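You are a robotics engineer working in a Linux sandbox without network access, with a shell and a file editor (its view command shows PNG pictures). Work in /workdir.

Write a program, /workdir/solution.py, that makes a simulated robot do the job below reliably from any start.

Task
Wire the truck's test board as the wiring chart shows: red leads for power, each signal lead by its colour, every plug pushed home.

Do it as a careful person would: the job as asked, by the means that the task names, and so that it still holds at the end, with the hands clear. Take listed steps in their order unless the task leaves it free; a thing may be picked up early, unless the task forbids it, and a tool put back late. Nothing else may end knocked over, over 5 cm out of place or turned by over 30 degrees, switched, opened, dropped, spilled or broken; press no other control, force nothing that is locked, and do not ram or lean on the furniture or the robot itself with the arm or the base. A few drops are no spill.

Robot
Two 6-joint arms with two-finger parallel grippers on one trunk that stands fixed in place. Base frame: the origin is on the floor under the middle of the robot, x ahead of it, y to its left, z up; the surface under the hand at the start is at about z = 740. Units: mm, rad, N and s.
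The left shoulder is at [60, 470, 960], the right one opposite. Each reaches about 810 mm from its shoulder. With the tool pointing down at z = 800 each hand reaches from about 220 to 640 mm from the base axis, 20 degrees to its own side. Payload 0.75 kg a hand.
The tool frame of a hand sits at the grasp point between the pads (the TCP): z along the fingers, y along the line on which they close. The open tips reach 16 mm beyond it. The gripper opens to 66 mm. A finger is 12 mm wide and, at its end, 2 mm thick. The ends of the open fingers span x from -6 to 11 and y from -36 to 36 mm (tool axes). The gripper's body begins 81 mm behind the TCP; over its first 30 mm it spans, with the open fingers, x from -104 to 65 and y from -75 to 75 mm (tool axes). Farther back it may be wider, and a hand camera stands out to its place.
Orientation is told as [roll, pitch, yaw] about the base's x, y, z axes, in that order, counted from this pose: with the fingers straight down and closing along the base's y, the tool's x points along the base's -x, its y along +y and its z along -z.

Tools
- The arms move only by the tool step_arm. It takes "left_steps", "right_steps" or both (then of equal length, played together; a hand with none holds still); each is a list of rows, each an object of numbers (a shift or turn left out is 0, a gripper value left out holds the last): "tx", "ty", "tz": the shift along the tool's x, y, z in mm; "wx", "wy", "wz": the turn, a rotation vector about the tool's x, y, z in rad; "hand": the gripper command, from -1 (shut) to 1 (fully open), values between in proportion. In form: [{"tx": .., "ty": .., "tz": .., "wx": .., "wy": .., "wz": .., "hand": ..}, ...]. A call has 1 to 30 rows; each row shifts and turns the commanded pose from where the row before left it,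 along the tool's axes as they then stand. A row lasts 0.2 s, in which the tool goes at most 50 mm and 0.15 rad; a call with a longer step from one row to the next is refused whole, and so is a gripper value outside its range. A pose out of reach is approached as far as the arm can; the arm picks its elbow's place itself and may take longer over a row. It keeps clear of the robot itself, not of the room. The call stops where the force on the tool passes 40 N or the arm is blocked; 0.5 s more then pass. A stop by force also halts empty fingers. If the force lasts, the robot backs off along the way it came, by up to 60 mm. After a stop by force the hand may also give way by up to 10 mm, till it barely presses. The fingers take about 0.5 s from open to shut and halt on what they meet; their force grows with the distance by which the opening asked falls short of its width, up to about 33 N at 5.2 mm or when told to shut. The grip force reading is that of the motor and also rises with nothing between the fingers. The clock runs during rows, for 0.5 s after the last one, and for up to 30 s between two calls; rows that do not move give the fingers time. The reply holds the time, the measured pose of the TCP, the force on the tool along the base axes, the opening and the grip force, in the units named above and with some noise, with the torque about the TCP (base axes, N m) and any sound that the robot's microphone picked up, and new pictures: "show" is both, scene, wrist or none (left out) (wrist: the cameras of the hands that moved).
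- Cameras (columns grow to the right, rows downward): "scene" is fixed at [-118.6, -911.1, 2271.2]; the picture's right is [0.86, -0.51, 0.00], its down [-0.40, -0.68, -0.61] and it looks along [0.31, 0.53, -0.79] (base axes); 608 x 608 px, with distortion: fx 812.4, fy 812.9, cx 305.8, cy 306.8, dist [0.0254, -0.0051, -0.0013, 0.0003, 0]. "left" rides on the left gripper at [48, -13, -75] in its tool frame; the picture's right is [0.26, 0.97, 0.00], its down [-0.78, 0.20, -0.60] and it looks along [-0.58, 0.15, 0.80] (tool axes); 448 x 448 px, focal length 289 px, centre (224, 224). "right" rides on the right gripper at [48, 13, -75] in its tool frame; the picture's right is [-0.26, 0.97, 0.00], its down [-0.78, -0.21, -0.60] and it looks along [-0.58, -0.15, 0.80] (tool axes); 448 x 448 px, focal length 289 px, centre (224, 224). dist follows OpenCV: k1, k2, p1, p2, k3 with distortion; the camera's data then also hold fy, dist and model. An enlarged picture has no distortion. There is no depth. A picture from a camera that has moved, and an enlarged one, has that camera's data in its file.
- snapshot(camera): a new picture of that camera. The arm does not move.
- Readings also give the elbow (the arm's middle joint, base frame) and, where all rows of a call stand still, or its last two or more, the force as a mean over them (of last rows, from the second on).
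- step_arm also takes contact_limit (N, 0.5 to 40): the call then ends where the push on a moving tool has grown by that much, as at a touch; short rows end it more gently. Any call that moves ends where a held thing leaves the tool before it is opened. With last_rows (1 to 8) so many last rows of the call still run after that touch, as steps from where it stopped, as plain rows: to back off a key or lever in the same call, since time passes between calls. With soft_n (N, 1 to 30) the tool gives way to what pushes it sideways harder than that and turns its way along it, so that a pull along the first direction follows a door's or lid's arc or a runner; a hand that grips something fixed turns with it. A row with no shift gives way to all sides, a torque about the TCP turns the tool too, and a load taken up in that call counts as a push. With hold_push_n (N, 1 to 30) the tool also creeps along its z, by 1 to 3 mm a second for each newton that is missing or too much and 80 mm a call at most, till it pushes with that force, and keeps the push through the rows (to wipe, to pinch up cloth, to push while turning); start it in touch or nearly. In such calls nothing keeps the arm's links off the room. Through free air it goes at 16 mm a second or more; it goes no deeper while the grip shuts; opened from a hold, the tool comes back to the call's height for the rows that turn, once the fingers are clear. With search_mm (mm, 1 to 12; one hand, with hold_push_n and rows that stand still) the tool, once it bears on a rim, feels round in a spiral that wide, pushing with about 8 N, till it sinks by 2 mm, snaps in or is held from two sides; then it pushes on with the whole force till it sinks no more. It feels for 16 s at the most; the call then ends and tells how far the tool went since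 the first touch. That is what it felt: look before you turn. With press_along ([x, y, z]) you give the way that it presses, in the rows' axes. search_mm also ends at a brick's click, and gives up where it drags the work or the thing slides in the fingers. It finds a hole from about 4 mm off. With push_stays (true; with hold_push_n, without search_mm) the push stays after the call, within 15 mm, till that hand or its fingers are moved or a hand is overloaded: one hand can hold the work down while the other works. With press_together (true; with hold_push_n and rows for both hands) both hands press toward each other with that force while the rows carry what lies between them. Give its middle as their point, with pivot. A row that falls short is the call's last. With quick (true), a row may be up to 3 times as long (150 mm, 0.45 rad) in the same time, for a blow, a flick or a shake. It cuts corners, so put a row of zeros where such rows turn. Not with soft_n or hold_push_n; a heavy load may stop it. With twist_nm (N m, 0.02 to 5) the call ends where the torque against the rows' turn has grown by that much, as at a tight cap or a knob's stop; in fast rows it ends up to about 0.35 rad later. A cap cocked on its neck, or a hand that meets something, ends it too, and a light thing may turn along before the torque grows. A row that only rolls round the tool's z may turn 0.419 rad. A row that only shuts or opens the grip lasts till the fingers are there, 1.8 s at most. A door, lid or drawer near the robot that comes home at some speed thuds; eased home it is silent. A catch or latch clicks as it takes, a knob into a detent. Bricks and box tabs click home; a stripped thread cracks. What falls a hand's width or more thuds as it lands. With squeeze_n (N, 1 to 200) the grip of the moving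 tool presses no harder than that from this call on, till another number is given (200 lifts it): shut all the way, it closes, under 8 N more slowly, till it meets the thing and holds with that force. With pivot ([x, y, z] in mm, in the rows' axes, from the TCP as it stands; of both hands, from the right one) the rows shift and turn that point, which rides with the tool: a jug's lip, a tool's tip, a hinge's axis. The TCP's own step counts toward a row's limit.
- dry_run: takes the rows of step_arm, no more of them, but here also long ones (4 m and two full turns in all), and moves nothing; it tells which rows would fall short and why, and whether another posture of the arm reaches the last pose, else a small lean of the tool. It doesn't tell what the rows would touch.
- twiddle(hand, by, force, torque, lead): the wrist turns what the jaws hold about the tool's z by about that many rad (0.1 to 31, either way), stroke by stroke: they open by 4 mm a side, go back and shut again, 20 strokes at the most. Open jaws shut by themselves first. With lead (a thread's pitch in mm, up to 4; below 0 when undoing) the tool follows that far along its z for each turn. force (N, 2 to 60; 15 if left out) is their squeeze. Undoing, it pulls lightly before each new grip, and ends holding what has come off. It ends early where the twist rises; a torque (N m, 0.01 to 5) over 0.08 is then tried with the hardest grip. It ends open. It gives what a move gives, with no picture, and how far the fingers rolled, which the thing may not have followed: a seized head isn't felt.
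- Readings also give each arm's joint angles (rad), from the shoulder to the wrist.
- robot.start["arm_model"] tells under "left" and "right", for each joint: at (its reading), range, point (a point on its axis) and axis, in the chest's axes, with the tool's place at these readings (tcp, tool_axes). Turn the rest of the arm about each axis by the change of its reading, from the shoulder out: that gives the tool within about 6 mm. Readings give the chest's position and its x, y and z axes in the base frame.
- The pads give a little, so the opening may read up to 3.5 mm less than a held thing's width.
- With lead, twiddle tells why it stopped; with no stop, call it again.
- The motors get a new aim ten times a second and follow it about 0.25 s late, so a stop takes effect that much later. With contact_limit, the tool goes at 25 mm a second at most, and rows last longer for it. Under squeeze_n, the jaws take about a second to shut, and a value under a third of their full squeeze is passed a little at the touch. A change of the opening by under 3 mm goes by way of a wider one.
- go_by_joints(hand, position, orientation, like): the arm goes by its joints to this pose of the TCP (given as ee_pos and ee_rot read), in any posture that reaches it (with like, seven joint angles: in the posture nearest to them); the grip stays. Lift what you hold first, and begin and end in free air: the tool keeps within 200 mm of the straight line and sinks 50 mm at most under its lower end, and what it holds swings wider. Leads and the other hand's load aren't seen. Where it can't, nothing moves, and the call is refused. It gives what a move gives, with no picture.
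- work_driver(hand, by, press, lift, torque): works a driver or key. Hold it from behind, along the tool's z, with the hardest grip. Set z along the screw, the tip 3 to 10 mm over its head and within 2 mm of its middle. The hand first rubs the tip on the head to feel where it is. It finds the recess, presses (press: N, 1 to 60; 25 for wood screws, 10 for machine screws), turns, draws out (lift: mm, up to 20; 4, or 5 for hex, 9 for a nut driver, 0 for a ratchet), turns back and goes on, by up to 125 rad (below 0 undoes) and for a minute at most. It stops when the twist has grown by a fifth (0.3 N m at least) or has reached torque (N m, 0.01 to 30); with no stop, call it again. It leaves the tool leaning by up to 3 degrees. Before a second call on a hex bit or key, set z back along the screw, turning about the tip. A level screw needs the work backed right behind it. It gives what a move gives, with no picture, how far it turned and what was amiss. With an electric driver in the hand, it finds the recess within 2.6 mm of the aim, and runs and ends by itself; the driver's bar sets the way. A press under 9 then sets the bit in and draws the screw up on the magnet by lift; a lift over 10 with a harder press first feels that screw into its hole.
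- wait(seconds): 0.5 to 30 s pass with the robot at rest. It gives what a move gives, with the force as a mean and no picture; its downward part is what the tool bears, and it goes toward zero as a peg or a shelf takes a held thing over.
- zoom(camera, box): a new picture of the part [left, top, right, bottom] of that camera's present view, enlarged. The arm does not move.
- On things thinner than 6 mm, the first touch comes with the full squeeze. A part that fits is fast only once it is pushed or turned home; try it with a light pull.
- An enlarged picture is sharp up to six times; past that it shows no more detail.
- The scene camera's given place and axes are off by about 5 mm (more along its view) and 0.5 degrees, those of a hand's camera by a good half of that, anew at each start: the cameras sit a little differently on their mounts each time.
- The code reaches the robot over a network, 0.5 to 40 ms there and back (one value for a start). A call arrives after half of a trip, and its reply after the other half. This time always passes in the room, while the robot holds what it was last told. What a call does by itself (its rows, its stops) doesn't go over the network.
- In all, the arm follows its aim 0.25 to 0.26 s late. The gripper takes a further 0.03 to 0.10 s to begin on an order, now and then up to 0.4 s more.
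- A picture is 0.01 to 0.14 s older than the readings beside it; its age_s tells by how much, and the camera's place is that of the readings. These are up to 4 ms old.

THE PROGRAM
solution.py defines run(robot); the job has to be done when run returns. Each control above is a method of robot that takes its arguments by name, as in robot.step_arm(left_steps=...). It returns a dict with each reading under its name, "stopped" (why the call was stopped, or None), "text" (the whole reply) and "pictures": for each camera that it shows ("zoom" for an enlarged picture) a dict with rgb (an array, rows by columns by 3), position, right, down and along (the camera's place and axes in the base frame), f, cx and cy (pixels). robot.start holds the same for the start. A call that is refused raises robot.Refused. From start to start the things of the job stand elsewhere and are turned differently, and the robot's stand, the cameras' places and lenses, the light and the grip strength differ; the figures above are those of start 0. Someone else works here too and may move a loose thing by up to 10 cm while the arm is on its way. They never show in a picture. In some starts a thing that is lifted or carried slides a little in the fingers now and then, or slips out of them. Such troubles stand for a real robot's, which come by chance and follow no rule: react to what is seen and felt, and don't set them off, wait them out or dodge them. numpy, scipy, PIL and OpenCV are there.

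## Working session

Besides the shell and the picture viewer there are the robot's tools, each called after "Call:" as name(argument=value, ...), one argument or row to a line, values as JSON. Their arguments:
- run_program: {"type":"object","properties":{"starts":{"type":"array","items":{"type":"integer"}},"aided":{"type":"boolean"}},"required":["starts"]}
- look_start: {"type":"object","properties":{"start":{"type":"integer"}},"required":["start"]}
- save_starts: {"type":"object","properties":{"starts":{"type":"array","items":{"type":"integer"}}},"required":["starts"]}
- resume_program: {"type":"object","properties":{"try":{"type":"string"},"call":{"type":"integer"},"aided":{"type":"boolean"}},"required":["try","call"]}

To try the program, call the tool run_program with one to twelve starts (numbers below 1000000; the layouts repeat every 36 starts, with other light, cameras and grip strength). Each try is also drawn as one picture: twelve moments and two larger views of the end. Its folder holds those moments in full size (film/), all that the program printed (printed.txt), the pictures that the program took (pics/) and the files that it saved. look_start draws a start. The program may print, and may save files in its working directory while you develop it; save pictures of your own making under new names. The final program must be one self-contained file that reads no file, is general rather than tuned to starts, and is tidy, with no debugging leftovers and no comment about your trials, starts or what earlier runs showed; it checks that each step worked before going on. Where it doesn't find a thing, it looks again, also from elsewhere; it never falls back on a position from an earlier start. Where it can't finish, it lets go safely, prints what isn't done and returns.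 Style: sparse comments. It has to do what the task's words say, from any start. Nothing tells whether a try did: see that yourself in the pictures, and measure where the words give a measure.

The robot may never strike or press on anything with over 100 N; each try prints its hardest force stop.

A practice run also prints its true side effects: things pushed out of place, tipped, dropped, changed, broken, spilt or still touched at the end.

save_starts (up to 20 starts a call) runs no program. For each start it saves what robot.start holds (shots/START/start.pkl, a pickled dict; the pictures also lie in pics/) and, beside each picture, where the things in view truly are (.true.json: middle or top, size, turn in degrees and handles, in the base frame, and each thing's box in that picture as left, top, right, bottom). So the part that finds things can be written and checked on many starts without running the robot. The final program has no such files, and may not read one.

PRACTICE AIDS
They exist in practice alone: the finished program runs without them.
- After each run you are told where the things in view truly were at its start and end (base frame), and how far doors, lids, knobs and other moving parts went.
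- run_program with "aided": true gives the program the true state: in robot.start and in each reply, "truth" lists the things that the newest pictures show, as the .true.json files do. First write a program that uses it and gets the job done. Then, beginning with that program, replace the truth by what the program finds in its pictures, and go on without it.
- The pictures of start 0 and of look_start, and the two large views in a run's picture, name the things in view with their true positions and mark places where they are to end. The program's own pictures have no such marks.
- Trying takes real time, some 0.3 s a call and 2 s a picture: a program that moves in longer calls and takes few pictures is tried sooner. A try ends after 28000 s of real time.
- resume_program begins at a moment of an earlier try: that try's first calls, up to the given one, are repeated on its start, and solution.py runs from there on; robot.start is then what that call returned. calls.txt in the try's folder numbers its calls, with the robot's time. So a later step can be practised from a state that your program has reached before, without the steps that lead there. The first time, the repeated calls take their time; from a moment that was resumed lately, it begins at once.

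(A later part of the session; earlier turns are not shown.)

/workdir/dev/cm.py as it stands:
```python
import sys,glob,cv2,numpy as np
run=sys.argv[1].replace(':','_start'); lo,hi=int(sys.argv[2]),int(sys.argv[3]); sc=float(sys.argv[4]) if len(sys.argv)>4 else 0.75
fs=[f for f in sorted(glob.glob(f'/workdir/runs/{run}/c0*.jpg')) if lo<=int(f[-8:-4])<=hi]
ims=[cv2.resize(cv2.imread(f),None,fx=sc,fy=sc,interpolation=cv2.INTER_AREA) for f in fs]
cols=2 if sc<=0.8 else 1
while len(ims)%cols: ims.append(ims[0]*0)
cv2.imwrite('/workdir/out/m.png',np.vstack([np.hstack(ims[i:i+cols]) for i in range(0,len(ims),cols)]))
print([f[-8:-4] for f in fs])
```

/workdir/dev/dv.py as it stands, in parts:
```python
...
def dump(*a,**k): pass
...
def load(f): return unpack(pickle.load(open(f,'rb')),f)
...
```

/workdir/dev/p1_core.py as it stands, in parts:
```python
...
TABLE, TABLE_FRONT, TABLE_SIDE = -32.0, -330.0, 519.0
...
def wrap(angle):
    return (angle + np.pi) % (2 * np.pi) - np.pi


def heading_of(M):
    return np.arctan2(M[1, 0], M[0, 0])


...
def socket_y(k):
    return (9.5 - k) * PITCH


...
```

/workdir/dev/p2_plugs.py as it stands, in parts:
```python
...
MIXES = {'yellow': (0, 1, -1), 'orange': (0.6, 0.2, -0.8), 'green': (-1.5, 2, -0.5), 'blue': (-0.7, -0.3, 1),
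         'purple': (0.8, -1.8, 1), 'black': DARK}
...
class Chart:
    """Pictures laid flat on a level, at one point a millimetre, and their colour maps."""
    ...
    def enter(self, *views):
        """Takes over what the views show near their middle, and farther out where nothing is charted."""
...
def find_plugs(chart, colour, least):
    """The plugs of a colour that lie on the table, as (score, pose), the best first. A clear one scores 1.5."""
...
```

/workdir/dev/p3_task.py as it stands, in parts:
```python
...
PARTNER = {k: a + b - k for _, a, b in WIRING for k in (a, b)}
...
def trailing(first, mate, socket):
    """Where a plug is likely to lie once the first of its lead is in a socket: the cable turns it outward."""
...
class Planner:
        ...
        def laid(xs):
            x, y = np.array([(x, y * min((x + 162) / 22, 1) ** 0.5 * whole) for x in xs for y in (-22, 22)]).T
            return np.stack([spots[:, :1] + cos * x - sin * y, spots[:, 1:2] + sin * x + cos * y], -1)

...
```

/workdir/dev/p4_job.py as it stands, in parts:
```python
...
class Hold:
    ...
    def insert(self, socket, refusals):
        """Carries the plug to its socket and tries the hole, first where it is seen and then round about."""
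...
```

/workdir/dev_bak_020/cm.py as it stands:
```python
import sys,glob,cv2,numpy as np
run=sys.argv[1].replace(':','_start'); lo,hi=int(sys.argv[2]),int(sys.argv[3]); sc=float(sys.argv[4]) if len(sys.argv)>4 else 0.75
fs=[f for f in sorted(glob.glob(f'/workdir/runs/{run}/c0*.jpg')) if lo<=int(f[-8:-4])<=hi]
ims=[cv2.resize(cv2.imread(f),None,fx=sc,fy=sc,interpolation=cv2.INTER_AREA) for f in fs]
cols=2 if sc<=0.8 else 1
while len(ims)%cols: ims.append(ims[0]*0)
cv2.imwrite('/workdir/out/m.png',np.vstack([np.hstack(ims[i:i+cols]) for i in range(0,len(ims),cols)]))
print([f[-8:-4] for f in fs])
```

View /workdir/out/m.png

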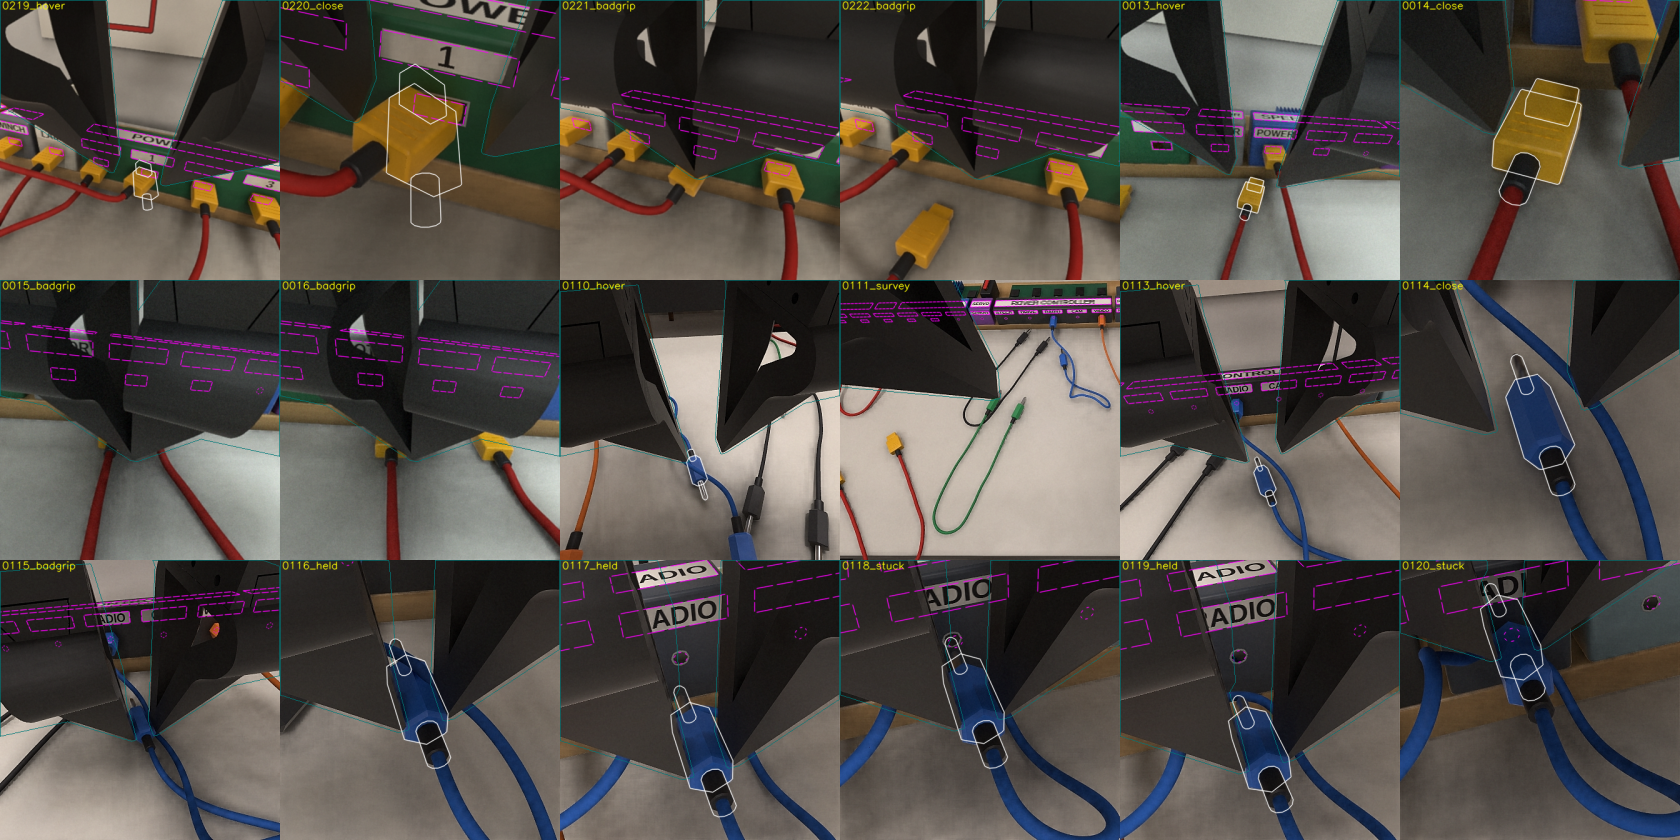

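```bash
cd /workdir; cat > dev/w5.py <<'E'
import sys; sys.path.insert(0,'/workdir/dev')
from dv import *
import re
rows=[]
for d in sorted(glob.glob('/workdir/runs/%s_start*'%sys.argv[1])):
    L=open(d+'/notes.txt').read().split('\n'); fs=sorted(glob.glob(d+'/v*_survey.pkl')); num=lambda f:int(f.split('/')[-1][1:5])
    ch=Chart((-170,0),(210,540),TABLE+5); home=set(); pend=None; done=0
    for i,l in enumerate(L):
        if ' HOME ' in l: home.add(int(l.split()[-1]))
        if ' EMPTY ' in l: home.discard(int(l.split()[-1]))
        m=re.search(r' v(\d+) PLAN (\w+) (\w+) ',l)
        if not m: continue
        new=[f for f in fs if done<num(f)<=int(m.group(1))]; done=int(m.group(1))
        for f in new: ch.enter(*load(f).all)
        if pend:
            col,k,first,before=pend; pend=None
            if k in home:
                after=[M for _,M in find_plugs(ch,col,.9)]
                c=[M for M in before if 25<np.linalg.norm((M-first)[:2,3])<130]
                gone=[M for M in c if not any(np.linalg.norm((M-A)[:2,3])<4 and abs(wrap(heading_of(M)-heading_of(A)))<.2 for A in after)]
                fresh=[A for A in after if not any(np.linalg.norm((M-A)[:2,3])<4 and abs(wrap(heading_of(M)-heading_of(A)))<.2 for M in before)]
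                if len(gone)==1 and len(fresh)==1: rows.append((d[-3:],col,k,first,gone[0],fresh[0]))
                elif not gone and len(c)==1: rows.append((d[-3:],col,k,first,c[0],c[0]))
        if m.group(2) in MIXES and PARTNER[int(m.group(3))] not in home:
            p=np.array(re.search(r'\[(.*?)\]',l).group(1).split(),float); before=[M for _,M in find_plugs(ch,m.group(2),.9)]
            if before: pend=m.group(2),int(m.group(3)),min(before,key=lambda M:np.linalg.norm(M[:2,3]-p)),before
pickle.dump(rows,open('/workdir/out/trail%s.pkl'%sys.argv[1],'wb')); print(len(rows))
E
time python3 dev/w5.py 022; cat > dev/w6.py <<'E'
import sys; sys.path.insert(0,'/workdir/dev')
from dv import *
rows=[r for f in glob.glob('/workdir/out/trail*.pkl') for r in pickle.load(open(f,'rb'))]
out=[]
for s,col,k,first,mate,then in rows:
    side=np.sign(PARTNER[k]-k); f=lambda M:(M[0,3],side*(socket_y(k)-M[1,3]),-side*np.degrees(heading_of(M)))
    out.append((col=='yellow',f(mate)[0],'%s %s%2d first %4.0f %4.0f %4.0f  mate %4.0f %4.0f %4.0f -> %4.0f %4.0f %4.0f  pred %4.0f %4.0f %4.0f'%(s,col[:3],k,*f(first),*f(mate),*f(then),*f(trailing(first,mate,k)))))
for o in sorted(out): print(o[2])
E
python3 dev/w6.py
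```

```text
111
rt8 blu17 first -198   21   60  mate -234   47   30 -> -232   53  100  pred -270   60  109
rt5 blu17 first -192   -1   50  mate -228   29   40 -> -226   43  110  pred -262   38  111
rt4 blu14 first -222  133   30  mate -220  175   10 -> -214  169  100  pred -256  199  103
rt0 gre15 first -200    5   60  mate -212   39   -0 -> -208   53   70  pred -247   69  100
rt0 blu14 first -220   31   70  mate -202   75   30 -> -200   83   90  pred -238   88  109
rt9 gre15 first -168  -57 -130  mate -196   57   20 -> -196   59   50  pred -221   77   84
rt9 blu14 first -202   79   30  mate -190  113   -0 -> -186  121   80  pred -225  143  100
rt9 pur12 first -162   73   30  mate -184  115   10 -> -178  121   80  pred -214  140   90
t11 gre15 first -154   -5   20  mate -180   61   20 -> -174   71   80  pred -200   79   73
rt0 ora16 first -176  -21   -0  mate -176   19   -0 -> -176   33   80  pred -202   49   82
rt2 gre18 first -196  115  -30  mate -176  143    0 -> -160  123  110  pred -211  173  100
t11 bla13 first -118  109   10  mate -172  139  -20 -> -170  143   60  pred -181  172   51
t10 pur11 first -160  -11   20  mate -170   31   10 -> -166   49   80  pred -191   54   73
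rt8 ora16 first -162   -9   10  mate -168   31   10 -> -166   35   40  pred -189   55   74
rt3 pur12 first -174   17   30  mate -166   67   10 -> -156   77   70  pred -195   92   88
rt9 bla10 first -168  145   -0  mate -166  187   -0 -> -158  181   80  pred -201  217  100
rt6 blu14 first -198  -31   30  mate -154   25   -0 -> -152   39   40  pred -189   55  100
rt8 bla10 first -144  137   10  mate -150  173  -10 -> -144  175   70  pred -176  208   83
rt2 pur11 first -144   13   40  mate -148   67  -10 -> -144   65   10  pred -159   96   51
rt3 blu17 first -192   69   50  mate -146  135   40 -> -134  133   80  pred -180  143  112
t10 ora16 first -134   -5   20  mate -146   35   20 -> -146   35   20  pred -159   51   60
rt5 bla13 first -128   95   20  mate -134  133   10 -> -130  135   50  pred -154  156   71
rt7 pur12 first -176   43  -20  mate -132   51  -20 -> -126   69   50  pred -158   91   85
rt3 bla10 first -154   13   40  mate -118   63   10 -> -118   63   10  pred -138   86   71
rt6 ora16 first  -92   71   40  mate -108   99  -30 -> -104   99  -10  pred -105  123   17
t10 gre18 first -136  123   40  mate -108  149  -10 -> -104  145   30  pred -129  183   73
rt6 gre18 first -112  103   60  mate -106  149   30 -> -104  151   60  pred -124  163   75
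t10 blu17 first -104   87  -50  mate -106  153   20 -> -108  147   60  pred -120  169   62
rt7 gre15 first -168   15   30  mate -104   43  -20 -> -100   47   -0  pred -121   81   69
rt1 blu14 first -120   -5   30  mate -102   31  -10 -> -102   31  -10  pred -106   51   30
rt5 gre18 first  -72  135   20  mate  -96  157    0 ->  -96  157   30  pred -105  179   46
rt4 gre18 first  -96  149  -10  mate  -90  191  -10 ->  -88  187   60  pred -102  220   53
rt7 ora16 first  -66    7   30  mate  -90   43   40 ->  -90   43   40  pred  -94   47   50
rt2 blu17 first -100   95   20  mate  -88  125   30 ->  -86  123   60  pred -103  138   68
rt4 pur12 first  -58   25   20  mate  -88   81  -20 ->  -88   81  -20  pred  -86   90   -2
rt8 pur11 first  -72    1   20  mate  -82   35  -10 ->  -82   35  -10  pred  -82   43    5
rt1 gre18 first  -78  123    0  mate  -80  165    0 ->  -78  163   40  pred  -89  186   45
rt8 gre15 first  -72  137   30  mate  -80  173   10 ->  -80  173   30  pred  -92  192   53
t11 blu14 first -100  -21   30  mate  -80   27  -10 ->  -80   27  -10  pred  -81   41   18
rt1 pur12 first  -62   27   30  mate  -78   63   20 ->  -78   63   20  pred  -82   70   35
rt5 ora16 first  -56    5   30  mate  -74   43   30 ->  -74   43   30  pred  -76   47   38
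rt2 ora16 first  -64   35   10  mate  -70   77   10 ->  -70   77   10  pred  -73   86   28
rt6 bla10 first  -90  -83  -50  mate  -70   27   -0 ->  -70   27   -0  pred  -72   38   21
t11 ora16 first  -52   13   20  mate  -64   55   20 ->  -64   55   20  pred  -66   60   30
rt1 ora16 first  -86   41  -20  mate  -62   75  -10 ->  -60   75   20  pred  -64   91   21
rt4 ora16 first -140  111   20  mate  -62  151  -10 ->  -60  157   40  pred  -83  185   73
rt3 ora16 first  -68   37  -10  mate  -58   77  -10 ->  -58   77  -10  pred  -58   89   13
rt7 bla10 first  -22  113   30  mate  -44  149   30 ->  -44  149   30  pred  -53  158   55
rt0 bla10 first  -26  119   10  mate  -38  161   20 ->  -38  157   50  pred  -46  173   48
rt4 bla13 first  -44   17  -10  mate  -38   59  -10 ->  -38   59  -10  pred  -38   65    1
rt9 ora16 first  -58  -13  -40  mate  -32   21  -40 ->  -32   21  -40  pred  -28   26  -28
rt2 bla13 first  -42  -19  -20  mate  -30   21  -20 ->  -30   21  -20  pred  -29   25  -13
rt1 bla10 first  -46   35  -40  mate  -24   71  -40 ->  -20   69  -20  pred  -19   80  -20
rt3 gre18 first  -42  109  -30  mate  -22  145  -30 ->  -22  141   20  pred  -18  165    9
rt0 yel 2 first -212   65   10  mate -228  153   30 -> -216  155  110  pred -264  166  109
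t10 yel 6 first -186  -69   30  mate -224   21   -0 -> -218   43   60  pred -255   51   92
rt7 yel 1 first -240   65  -30  mate -204  121  -30 -> -182  131   90  pred -231  166   91
rt9 yel 5 first -178  -11   30  mate -200   45   30 -> -194   71  100  pred -229   60   96
rt1 yel 2 first -224   87  -20  mate -196  157   -0 -> -178  155  100  pred -231  187  100
rt5 yel 5 first -170  -43   20  mate -186   27   20 -> -174   71   90  pred -212   47   86
t11 yel 3 first -166  105   10  mate -182  133   10 -> -166  139   90  pred -217  157  101
rt5 yel 8 first -192   39  -20  mate -180  111  -20 -> -160   99   70  pred -210  151   94
rt8 yel 4 first -174   39   10  mate -180   79   10 -> -164   93   90  pred -211  104   93
rt0 yel 6 first -182  -39   -0  mate -178   29   -0 -> -158   51   70  pred -207   59   88
rt1 yel 8 first -136   47   30  mate -176  107   40 -> -172  115   90  pred -195  117   83
rt6 yel 6 first -162  -45  -10  mate -176   53   10 -> -162   57   60  pred -197   77   74
rt3 yel 8 first -180  105  -30  mate -174  175  -30 -> -156  143   70  pred -201  220   91
t11 yel 2 first -152   79   30  mate -174  115   30 -> -164  119   90  pred -201  130   93
rt9 yel 4 first -170   57    0  mate -172   97    0 -> -156  109   80  pred -202  127   90
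rt2 yel 7 first -148   45   20  mate -170  113   30 -> -164  121   80  pred -193  128   84
rt6 yel 5 first -166  -35    0  mate -168   37    0 -> -148   47   50  pred -189   66   73
rt2 yel 3 first -156   97   20  mate -166  137   20 -> -156  137   80  pred -197  157   95
rt2 yel 7 first -148   33   20  mate -164  107   20 -> -156  113   70  pred -185  126   76
rt4 yel 5 first -172  -37    0  mate -164   29    0 -> -146   47   60  pred -188   58   78
rt9 yel 9 first -174   95    0  mate -158  171   10 -> -154  169   80  pred -194  195  103
rt4 yel 2 first -152   79   -0  mate -152  121   -0 -> -136  125   70  pred -176  150   79
rt8 yel 7 first -146   59   -0  mate -150  101   -0 -> -138  111   70  pred -170  129   70
rt2 yel 7 first -128   45   20  mate -144  119   20 -> -136  123   60  pred -160  136   66
rt1 yel 7 first -132   61   -0  mate -138  123   -0 -> -130  129   70  pred -153  149   60
rt5 yel 9 first -134   -7    0  mate -136   35    0 -> -100   87   60  pred -145   57   47
t11 yel 7 first -116   63   10  mate -124  103   10 -> -114  107   60  pred -137  123   56
rt7 yel 7 first -108   67   10  mate -122  133   10 -> -110  141   60  pred -133  152   53
rt2 yel 7 first  -98   51   -0  mate -120  135   -0 -> -120  135   -0  pred -126  153   37
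rt2 yel 7 first  -98   51   -0  mate -120  135   -0 -> -120  135   -0  pred -126  153   37
rt7 yel 6 first -108   85   10  mate -116  125   10 -> -106  119   50  pred -129  145   57
rt5 yel 4 first -100  -19   10  mate -108   23   10 ->  -52   71   30  pred -113   35   34
rt4 yel 7 first  -90   53  -10  mate -102  113  -10 ->  -96  115   40  pred -105  131   26
rt6 yel 7 first -108   61  -20  mate -100  127  -20 ->  -92  129   50  pred -102  153   31
rt2 yel 8 first  -96   -9  -10  mate  -96   61  -10 ->  -70   85   30  pred  -97   74   15
rt8 yel 5 first  -92  -25  -10  mate  -96   41  -10 ->  -68   73   30  pred  -96   53   13
rt9 yel 8 first -100   35  -10  mate  -90   77  -10 ->  -74   85   40  pred  -93   96   26
t10 yel 0 first  -64    9   40  mate  -90   41   40 ->  -58   73   30  pred  -94   45   50
rt7 yel 4 first  -80  181   10  mate  -86  223   10 ->  -84  209   50  pred -103  245   66
rt3 yel 2 first  -62  173   20  mate  -80  211   20 ->  -80  189   60  pred  -95  228   65
t11 yel 1 first  -90  -35  -20  mate  -76   33  -20 ->  -38   53   10  pred  -74   45    4
rt6 yel 3 first  -54  101   20  mate  -72  139   20 ->  -70  139   50  pred  -80  151   48
rt1 yel 3 first  -54    7   20  mate  -70   45   20 ->  -40   59   20  pred  -72   49   29
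t10 yel 2 first  -42  173   30  mate  -68  207   30 ->  -66  203   60  pred  -83  220   68
t11 yel 8 first  -50   87   20  mate  -68  125   20 ->  -66  125   40  pred  -75  136   44
rt3 yel 7 first -114  -15  -40  mate  -62   53  -30 ->  -44   61   10  pred  -58   73   11
rt0 yel 3 first  -68  109  -10  mate  -60  151  -10 ->  -56  143   40  pred  -64  172   31
rt8 yel 3 first  -48  145   10  mate  -60  187   20 ->  -58  181   50  pred  -71  202   56
rt0 yel 9 first  -56   13  -10  mate  -54   55  -10 ->  -50   55   20  pred  -54   62    3
rt4 yel 3 first  -52   59    0  mate  -54  101    0 ->  -52  101   30  pred  -56  112   22
rt3 yel 3 first  -30   61   20  mate  -48   97   20 ->  -48   97   20  pred  -52  105   37
rt1 yel 5 first  -50   -7  -10  mate  -40   33  -10 ->  -40   33  -10  pred  -40   37   -2
rt2 yel 4 first  -18   -9   20  mate  -38   29   30 ->  -34   29    0  pred  -39   30   33
rt5 yel 3 first  -18  119   20  mate  -30  159   20 ->  -30  157   40  pred  -38  171   48
rt9 yel 0 first  -48   45  -30  mate  -24   81  -30 ->  -36   63   10  pred  -20   92   -8
rt5 yel 8 first  -44  -17  -30  mate  -22   19  -30 ->  -22   15  -20  pred  -20   23  -22
rt8 yel 6 first  -36    3  -20  mate  -22   43  -20 ->  -22   43   -0  pred  -21   46  -13
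real	1m58.761s
user	2m3.235s
sys	0m3.107s
```

```bash
cd /workdir; python3 dev/cm.py 022:4 19 120 0.6;  python3 dev/n.py 22:4 100 128 full | grep -v ' sight' | cut -c1-130
```

```text
['0019', '0024', '0031', '0038', '0045', '0052', '0055', '0059', '0063', '0067', '0071', '0078', '0085', '0092', '0099', '0103', '0110', '0118']
== 022_start4
102 v18 survey 115 1
102 v19 leads yel(-50,430|16|1.4/0,1.3/0) yel(-74,373|15|1.5/0,1.5/0) yel(-49,-15|26|1.5/0,1.5/0) yel(-172,192|18|1.5/0,1.5/0) ora
102 v19 goal yellow 0 1.2 [] trouble 1.1
102 v19 PLAN yellow 0 [-54 374] 0 deg cost 0.7 left lean 15 [-0 -0 -0]
111 v20 hover [-55.5 374.7 -28.6] [0.5 0.5 3.2]
113 v21 close 0.96 [-55.5 374.8 -27.5] [1.4 -0.3 3.3]
115 v21 down [1.3 -2.6 1.5] [-5.6 1.4 5 ]
117 v22 held 0.93 [1.6 0.1 13.5] [-0.1 0.1 -1.4] [-0.6 0.1 0.8] 15.8
117 v22 SLIPPED 15.8
128 v23 survey 355 2
128 v24 leads yel(-45,472|16|1.4/0,1.4/0) yel(-76,374|19|1.5/0,1.4/0) yel(-49,-15|26|1.5/0,1.5/0) yel(-173,236|14|1.5/0,1.5/0) ora
128 v24 goal yellow 2 2.2 [] trouble 1.8
128 v24 PLAN yellow 2 [-152 236] 0 deg cost 0.5 left lean 15 [-0 -0 -0]
```

View /workdir/out/m.png

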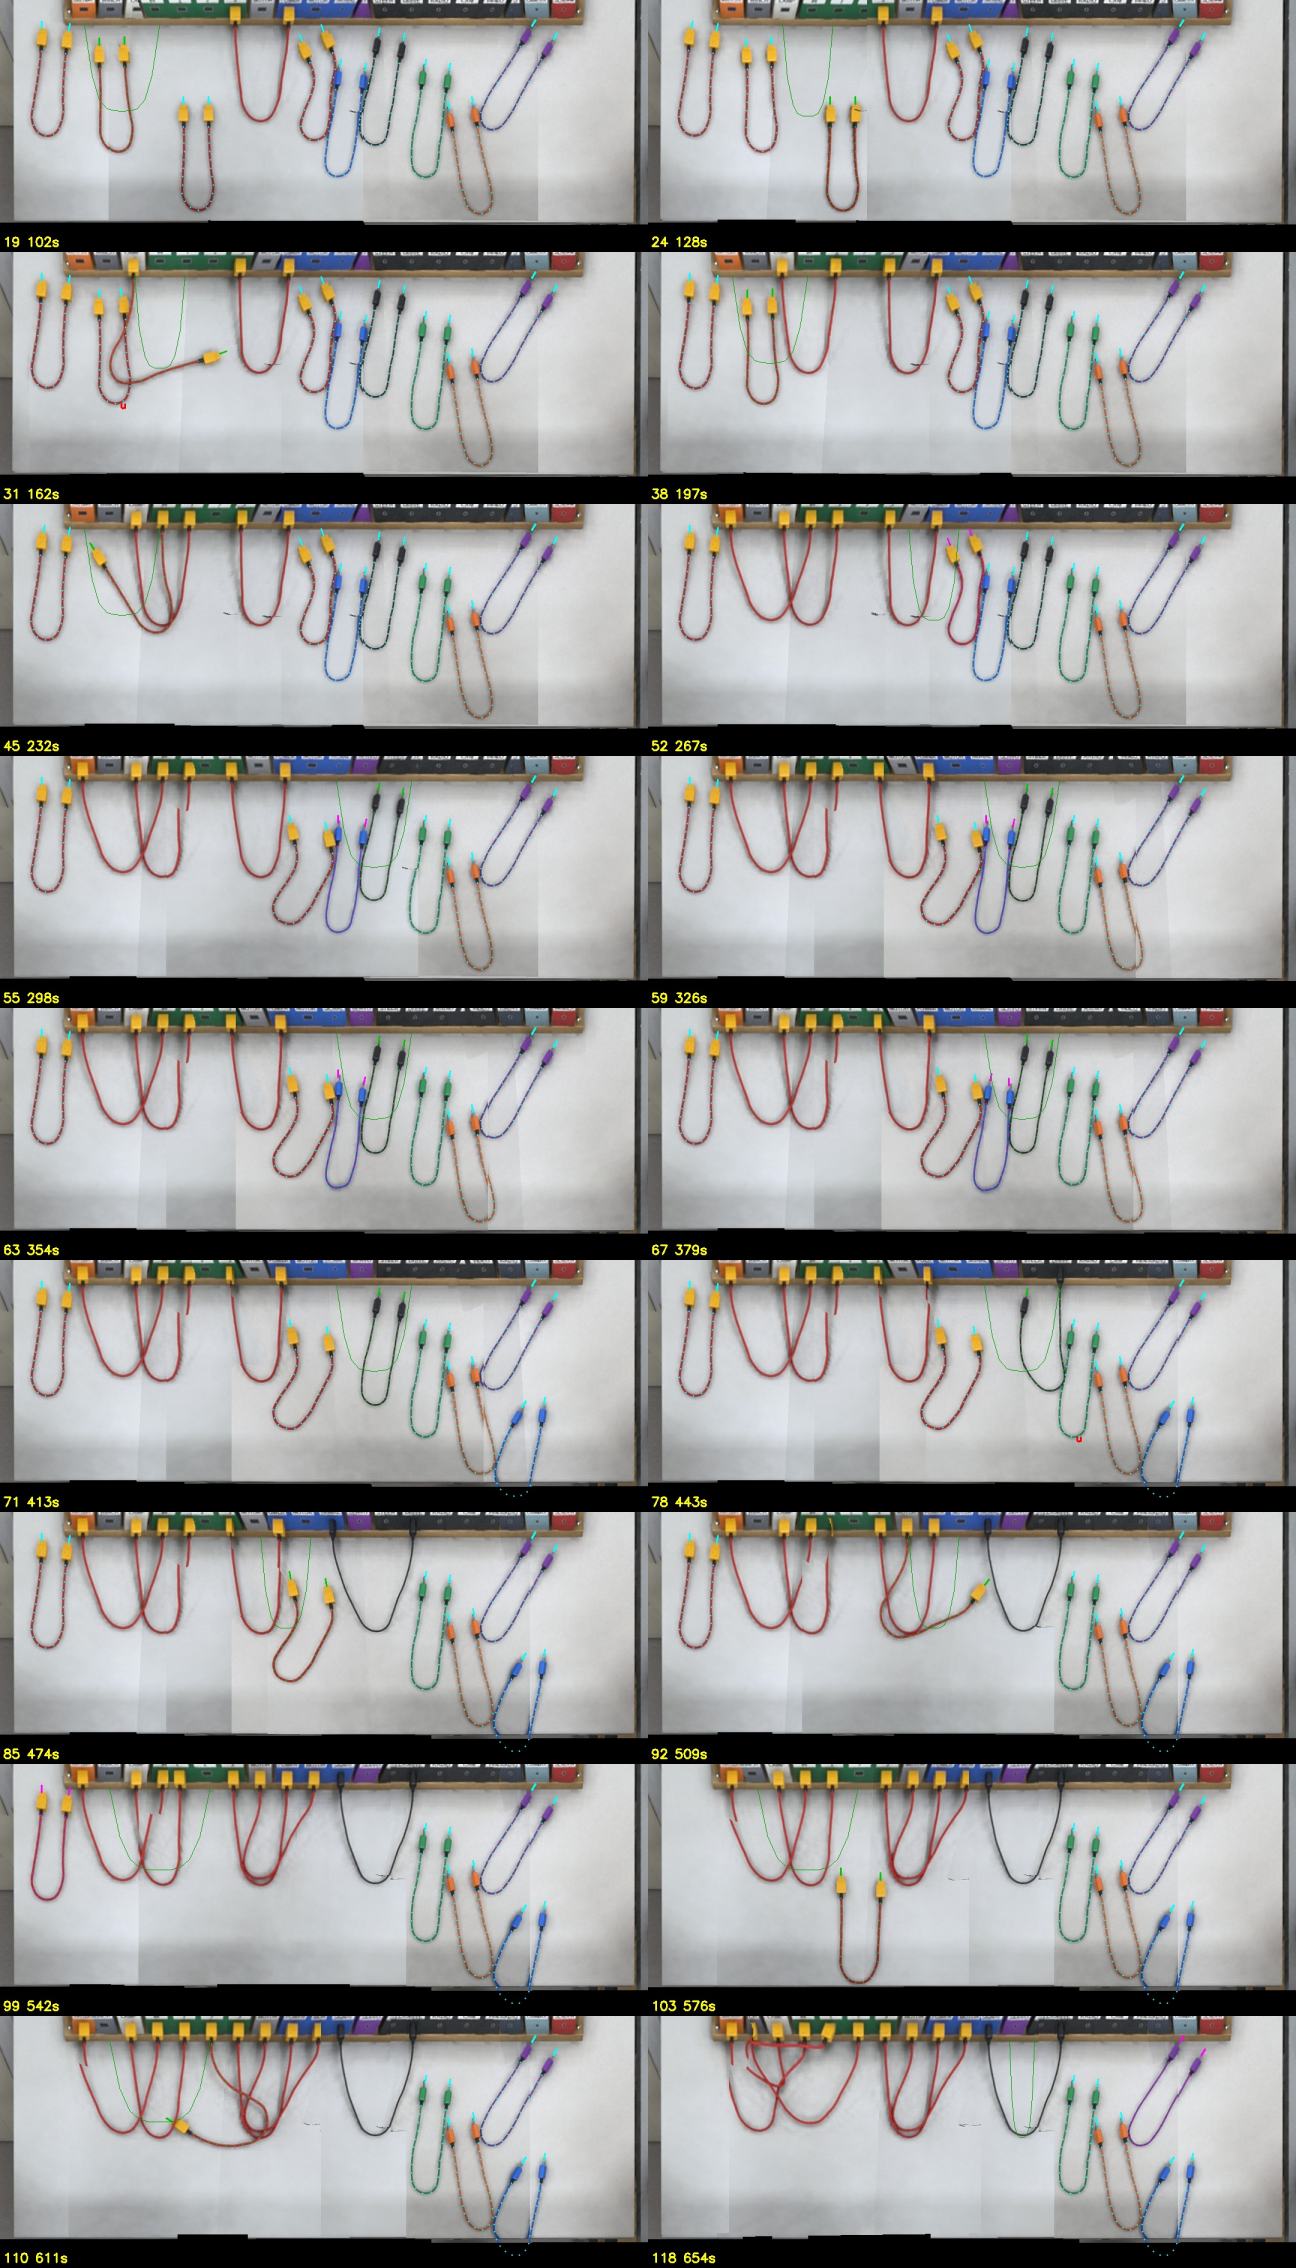

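```bash
cd /workdir; cat > dev/w7.py <<'E'
import glob,re,sys,numpy as np,collections
rows=[]
for d in sorted(glob.glob('/workdir/runs/%s_start*'%sys.argv[1])):
    T=open(d+'/notes.txt').read(); W=collections.defaultdict(list)
    for blk in T.split(' PLAN ')[1:]:
        blk=blk.split(' survey')[0]
        if blk.startswith('shift'):
            dn=re.search(r' down \[(.*?)\] \[(.*?)\]',blk)
            if not dn: continue
            pre=blk[:dn.start()]; r=re.search(r'(pinched|BAD PINCH) ([\d.-]+)',blk); laid=re.search(r'laid ([\d.-]+)',blk)
            if 'reach' in blk[:r.start()]: continue
            rows.append((blk.split()[1]=='yellow',float(r.group(2)),'%s %s xyz %s F %s w %s laid %s %s %s'%(d[-3:],blk.split()[1][:3],dn.group(1),dn.group(2).split()[-1],r.group(2),laid and laid.group(1),re.search(r'cable (.*)',blk).group(1),'LEFT' if 'left the tool' in blk else '')))
        elif 'HOME' in blk:
            W[blk.split()[0]=='yellow'].append(float(re.findall(r' held .* ([\d.]+)\n',blk)[0]))
    print(d[-3:],sorted(W[True]),sorted(W[False]))
for r in sorted(rows):
    if 'all' in sys.argv or r[1]<(1.5 if r[0] else .65) or 'LEFT' in r[2] or 'laid 0.0' in r[2] or r[1]>4: print(re.sub(' +',' ',r[2]))
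print(len(rows))
E
python3 dev/w7.py 022
```

```text
rt0 [14.8, 14.8, 14.8, 14.8, 14.8, 14.8, 14.8, 14.8, 14.8, 15.2] [9.2, 10.4, 10.4, 10.4, 10.4, 10.4, 10.4, 10.4, 10.4, 10.4]
rt1 [14.8, 14.8, 14.8, 14.8, 14.8, 14.8, 14.8, 14.8, 14.8, 14.8] [9.1, 10.1, 10.4, 10.4, 10.4, 10.4, 10.4, 10.4, 10.4, 10.4]
t10 [15.0, 15.0, 15.0, 15.0, 15.0, 15.0, 15.0, 15.0] [9.5, 10.5, 10.5, 10.5, 10.5, 10.5, 10.5, 10.5]
t11 [15.0, 15.0, 15.0, 15.0, 15.0, 15.0, 15.0, 15.0, 15.0, 15.0, 15.0, 15.0] [10.5, 10.5, 10.5, 10.5, 10.5, 10.8, 10.8, 10.8, 10.8, 10.8]
rt2 [14.8, 14.8, 14.8, 14.8, 14.8, 14.8, 14.9, 14.9, 14.9, 14.9, 14.9, 14.9] [9.7, 10.4, 10.4, 10.4, 10.4, 10.4, 10.4, 10.4, 10.4, 10.6]
rt3 [14.8, 14.8, 14.8, 14.8, 14.8, 14.8, 14.8, 14.8, 14.8, 14.8] [10.5, 10.5, 10.5, 10.5, 10.5, 10.5, 10.5, 10.5, 10.5, 10.5]
rt4 [14.9, 14.9, 14.9, 14.9, 14.9, 14.9, 14.9, 14.9, 14.9, 14.9, 14.9] [10.6, 10.6, 10.6, 10.6, 10.6, 10.6, 10.6, 10.6, 10.6, 10.6]
rt5 [14.8, 14.8, 14.8, 14.8, 14.8, 14.8, 14.8, 15.1, 15.1, 15.1, 15.1] [10.4, 10.4, 10.4, 10.4, 10.4, 10.4, 10.4, 10.4, 10.4, 10.4]
rt6 [14.9, 14.9, 14.9, 14.9, 14.9, 14.9, 14.9, 14.9, 14.9, 15.1] [10.5, 10.5, 10.5, 10.5, 10.5, 10.5, 10.5, 10.5, 10.5, 10.5]
rt7 [15.0, 15.0, 15.0, 15.0, 15.0, 15.0, 15.1, 15.1, 15.1, 15.1] [9.9, 10.5, 10.7, 10.7, 10.7, 10.7, 10.7, 10.7, 10.7, 10.7]
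rt8 [15.0, 15.0, 15.0, 15.0, 15.0, 15.0, 15.0, 15.0, 15.0, 15.0, 15.0, 15.1, 15.2] [10.7, 10.7, 10.7, 10.7, 10.7, 10.7, 10.7, 10.7, 10.7, 10.7]
rt9 [14.8, 14.8, 14.8, 14.8, 14.8, 14.8, 14.8, 14.8, 15.1, 15.1] [10.4, 10.4, 10.4, 10.4, 10.4, 10.4, 10.4, 10.4, 10.4, 10.4]
rt4 blu xyz 0.9 -1.1 0.7 F 0.1 w 0.0 laid None 0.79 0.5 
rt4 ora xyz 1.1 -0.8 2.3 F 0.9 w 0.0 laid None 0.84 0.0 
rt7 gre xyz 0.1 -0.6 4.9 F 1.8 w 0.0 laid None 0.79 0.5 
rt7 gre xyz 0.3 -1.3 4.5 F 1.1 w 0.0 laid None 0.77 0.5 
rt7 pur xyz 0.1 2. -0.1 F 1.4 w 0.0 laid None 0.74 3.0 
rt7 pur xyz 0.3 1.3 -0.4 F 1.2 w 0.0 laid None 0.77 -5.0 
rt7 pur xyz 1. 1.3 0.5 F 1.2 w 0.0 laid None 0.77 3.0 
rt9 gre xyz 0.9 0.2 10.9 F 0.7 w 0.0 laid None 0.74 0.0 
t11 bla xyz -1.1 -0. -0.1 F 0.2 w 0.0 laid None 0.85 5.0 
rt4 blu xyz -0.9 -0.9 -0.8 F 1.2 w 0.3 laid None 0.85 -1.0 
rt9 gre xyz -0.3 -0.2 1.1 F 15.9 w 0.3 laid None 0.77 -1.0 
rt9 gre xyz -0.6 -0.1 0.5 F 1.2 w 0.3 laid None 0.79 0.0 
t11 pur xyz 1.2 1.3 1.3 F 11.1 w 0.3 laid None 0.71 -5.0 
rt0 blu xyz 0.7 -0.2 -0.4 F 4.3 w 0.4 laid None 0.79 -0.5 
rt2 gre xyz 1. -0.4 -0.6 F 1.4 w 0.4 laid None 0.57 0.5 
rt5 pur xyz 0.4 -0.8 -0.1 F 1.5 w 0.4 laid None 0.82 1.0 
rt2 pur xyz -1.3 -0.9 0.6 F 5.3 w 0.5 laid 0.5 0.67 3.0 
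rt6 blu xyz 1. -0.7 0.7 F 1.9 w 0.5 laid 0.5 0.56 2.0 
rt1 pur xyz -1. 0.3 -0. F 1.1 w 0.6 laid 0.2 0.67 -1.5 
rt9 gre xyz 0.9 -0.4 0.9 F 15. w 0.6 laid 0.6 0.76 -2.0 
rt2 blu xyz -0.4 -0.1 0.6 F 4.5 w 0.7 laid 0.0 0.37 -0.5 
rt4 blu xyz -0.3 0. 0.2 F 1.3 w 1.0 laid 0.0 0.80 0.5 LEFT
rt4 ora xyz 1. -0.1 0.9 F 0.5 w 1.0 laid 0.0 0.83 -0.5 LEFT
rt2 blu xyz 0. -2.4 0.9 F 1.8 w 1.8 laid 0.0 0.47 -3.5 
t11 pur xyz 1.3 1.1 0.3 F 0.6 w 1.8 laid 0.0 0.77 0.5 LEFT
rt7 gre xyz 0.5 -0.3 0.8 F 0.7 w 2.0 laid 0.0 0.81 -0.5 LEFT
t11 blu xyz 0.2 -0. 2.6 F 12.6 w 7.0 laid None 0.73 -0.5 
t11 bla xyz 0.9 0.1 2.2 F 11.3 w 8.4 laid None 0.96 0.0 
rt1 yel xyz -1.2 0.2 0.8 F 0.3 w 0.0 laid None 0.88 0.0 
t10 yel xyz -0.8 0. 1.3 F 0.9 w 0.7 laid 0.7 0.74 -6.0 
127
```

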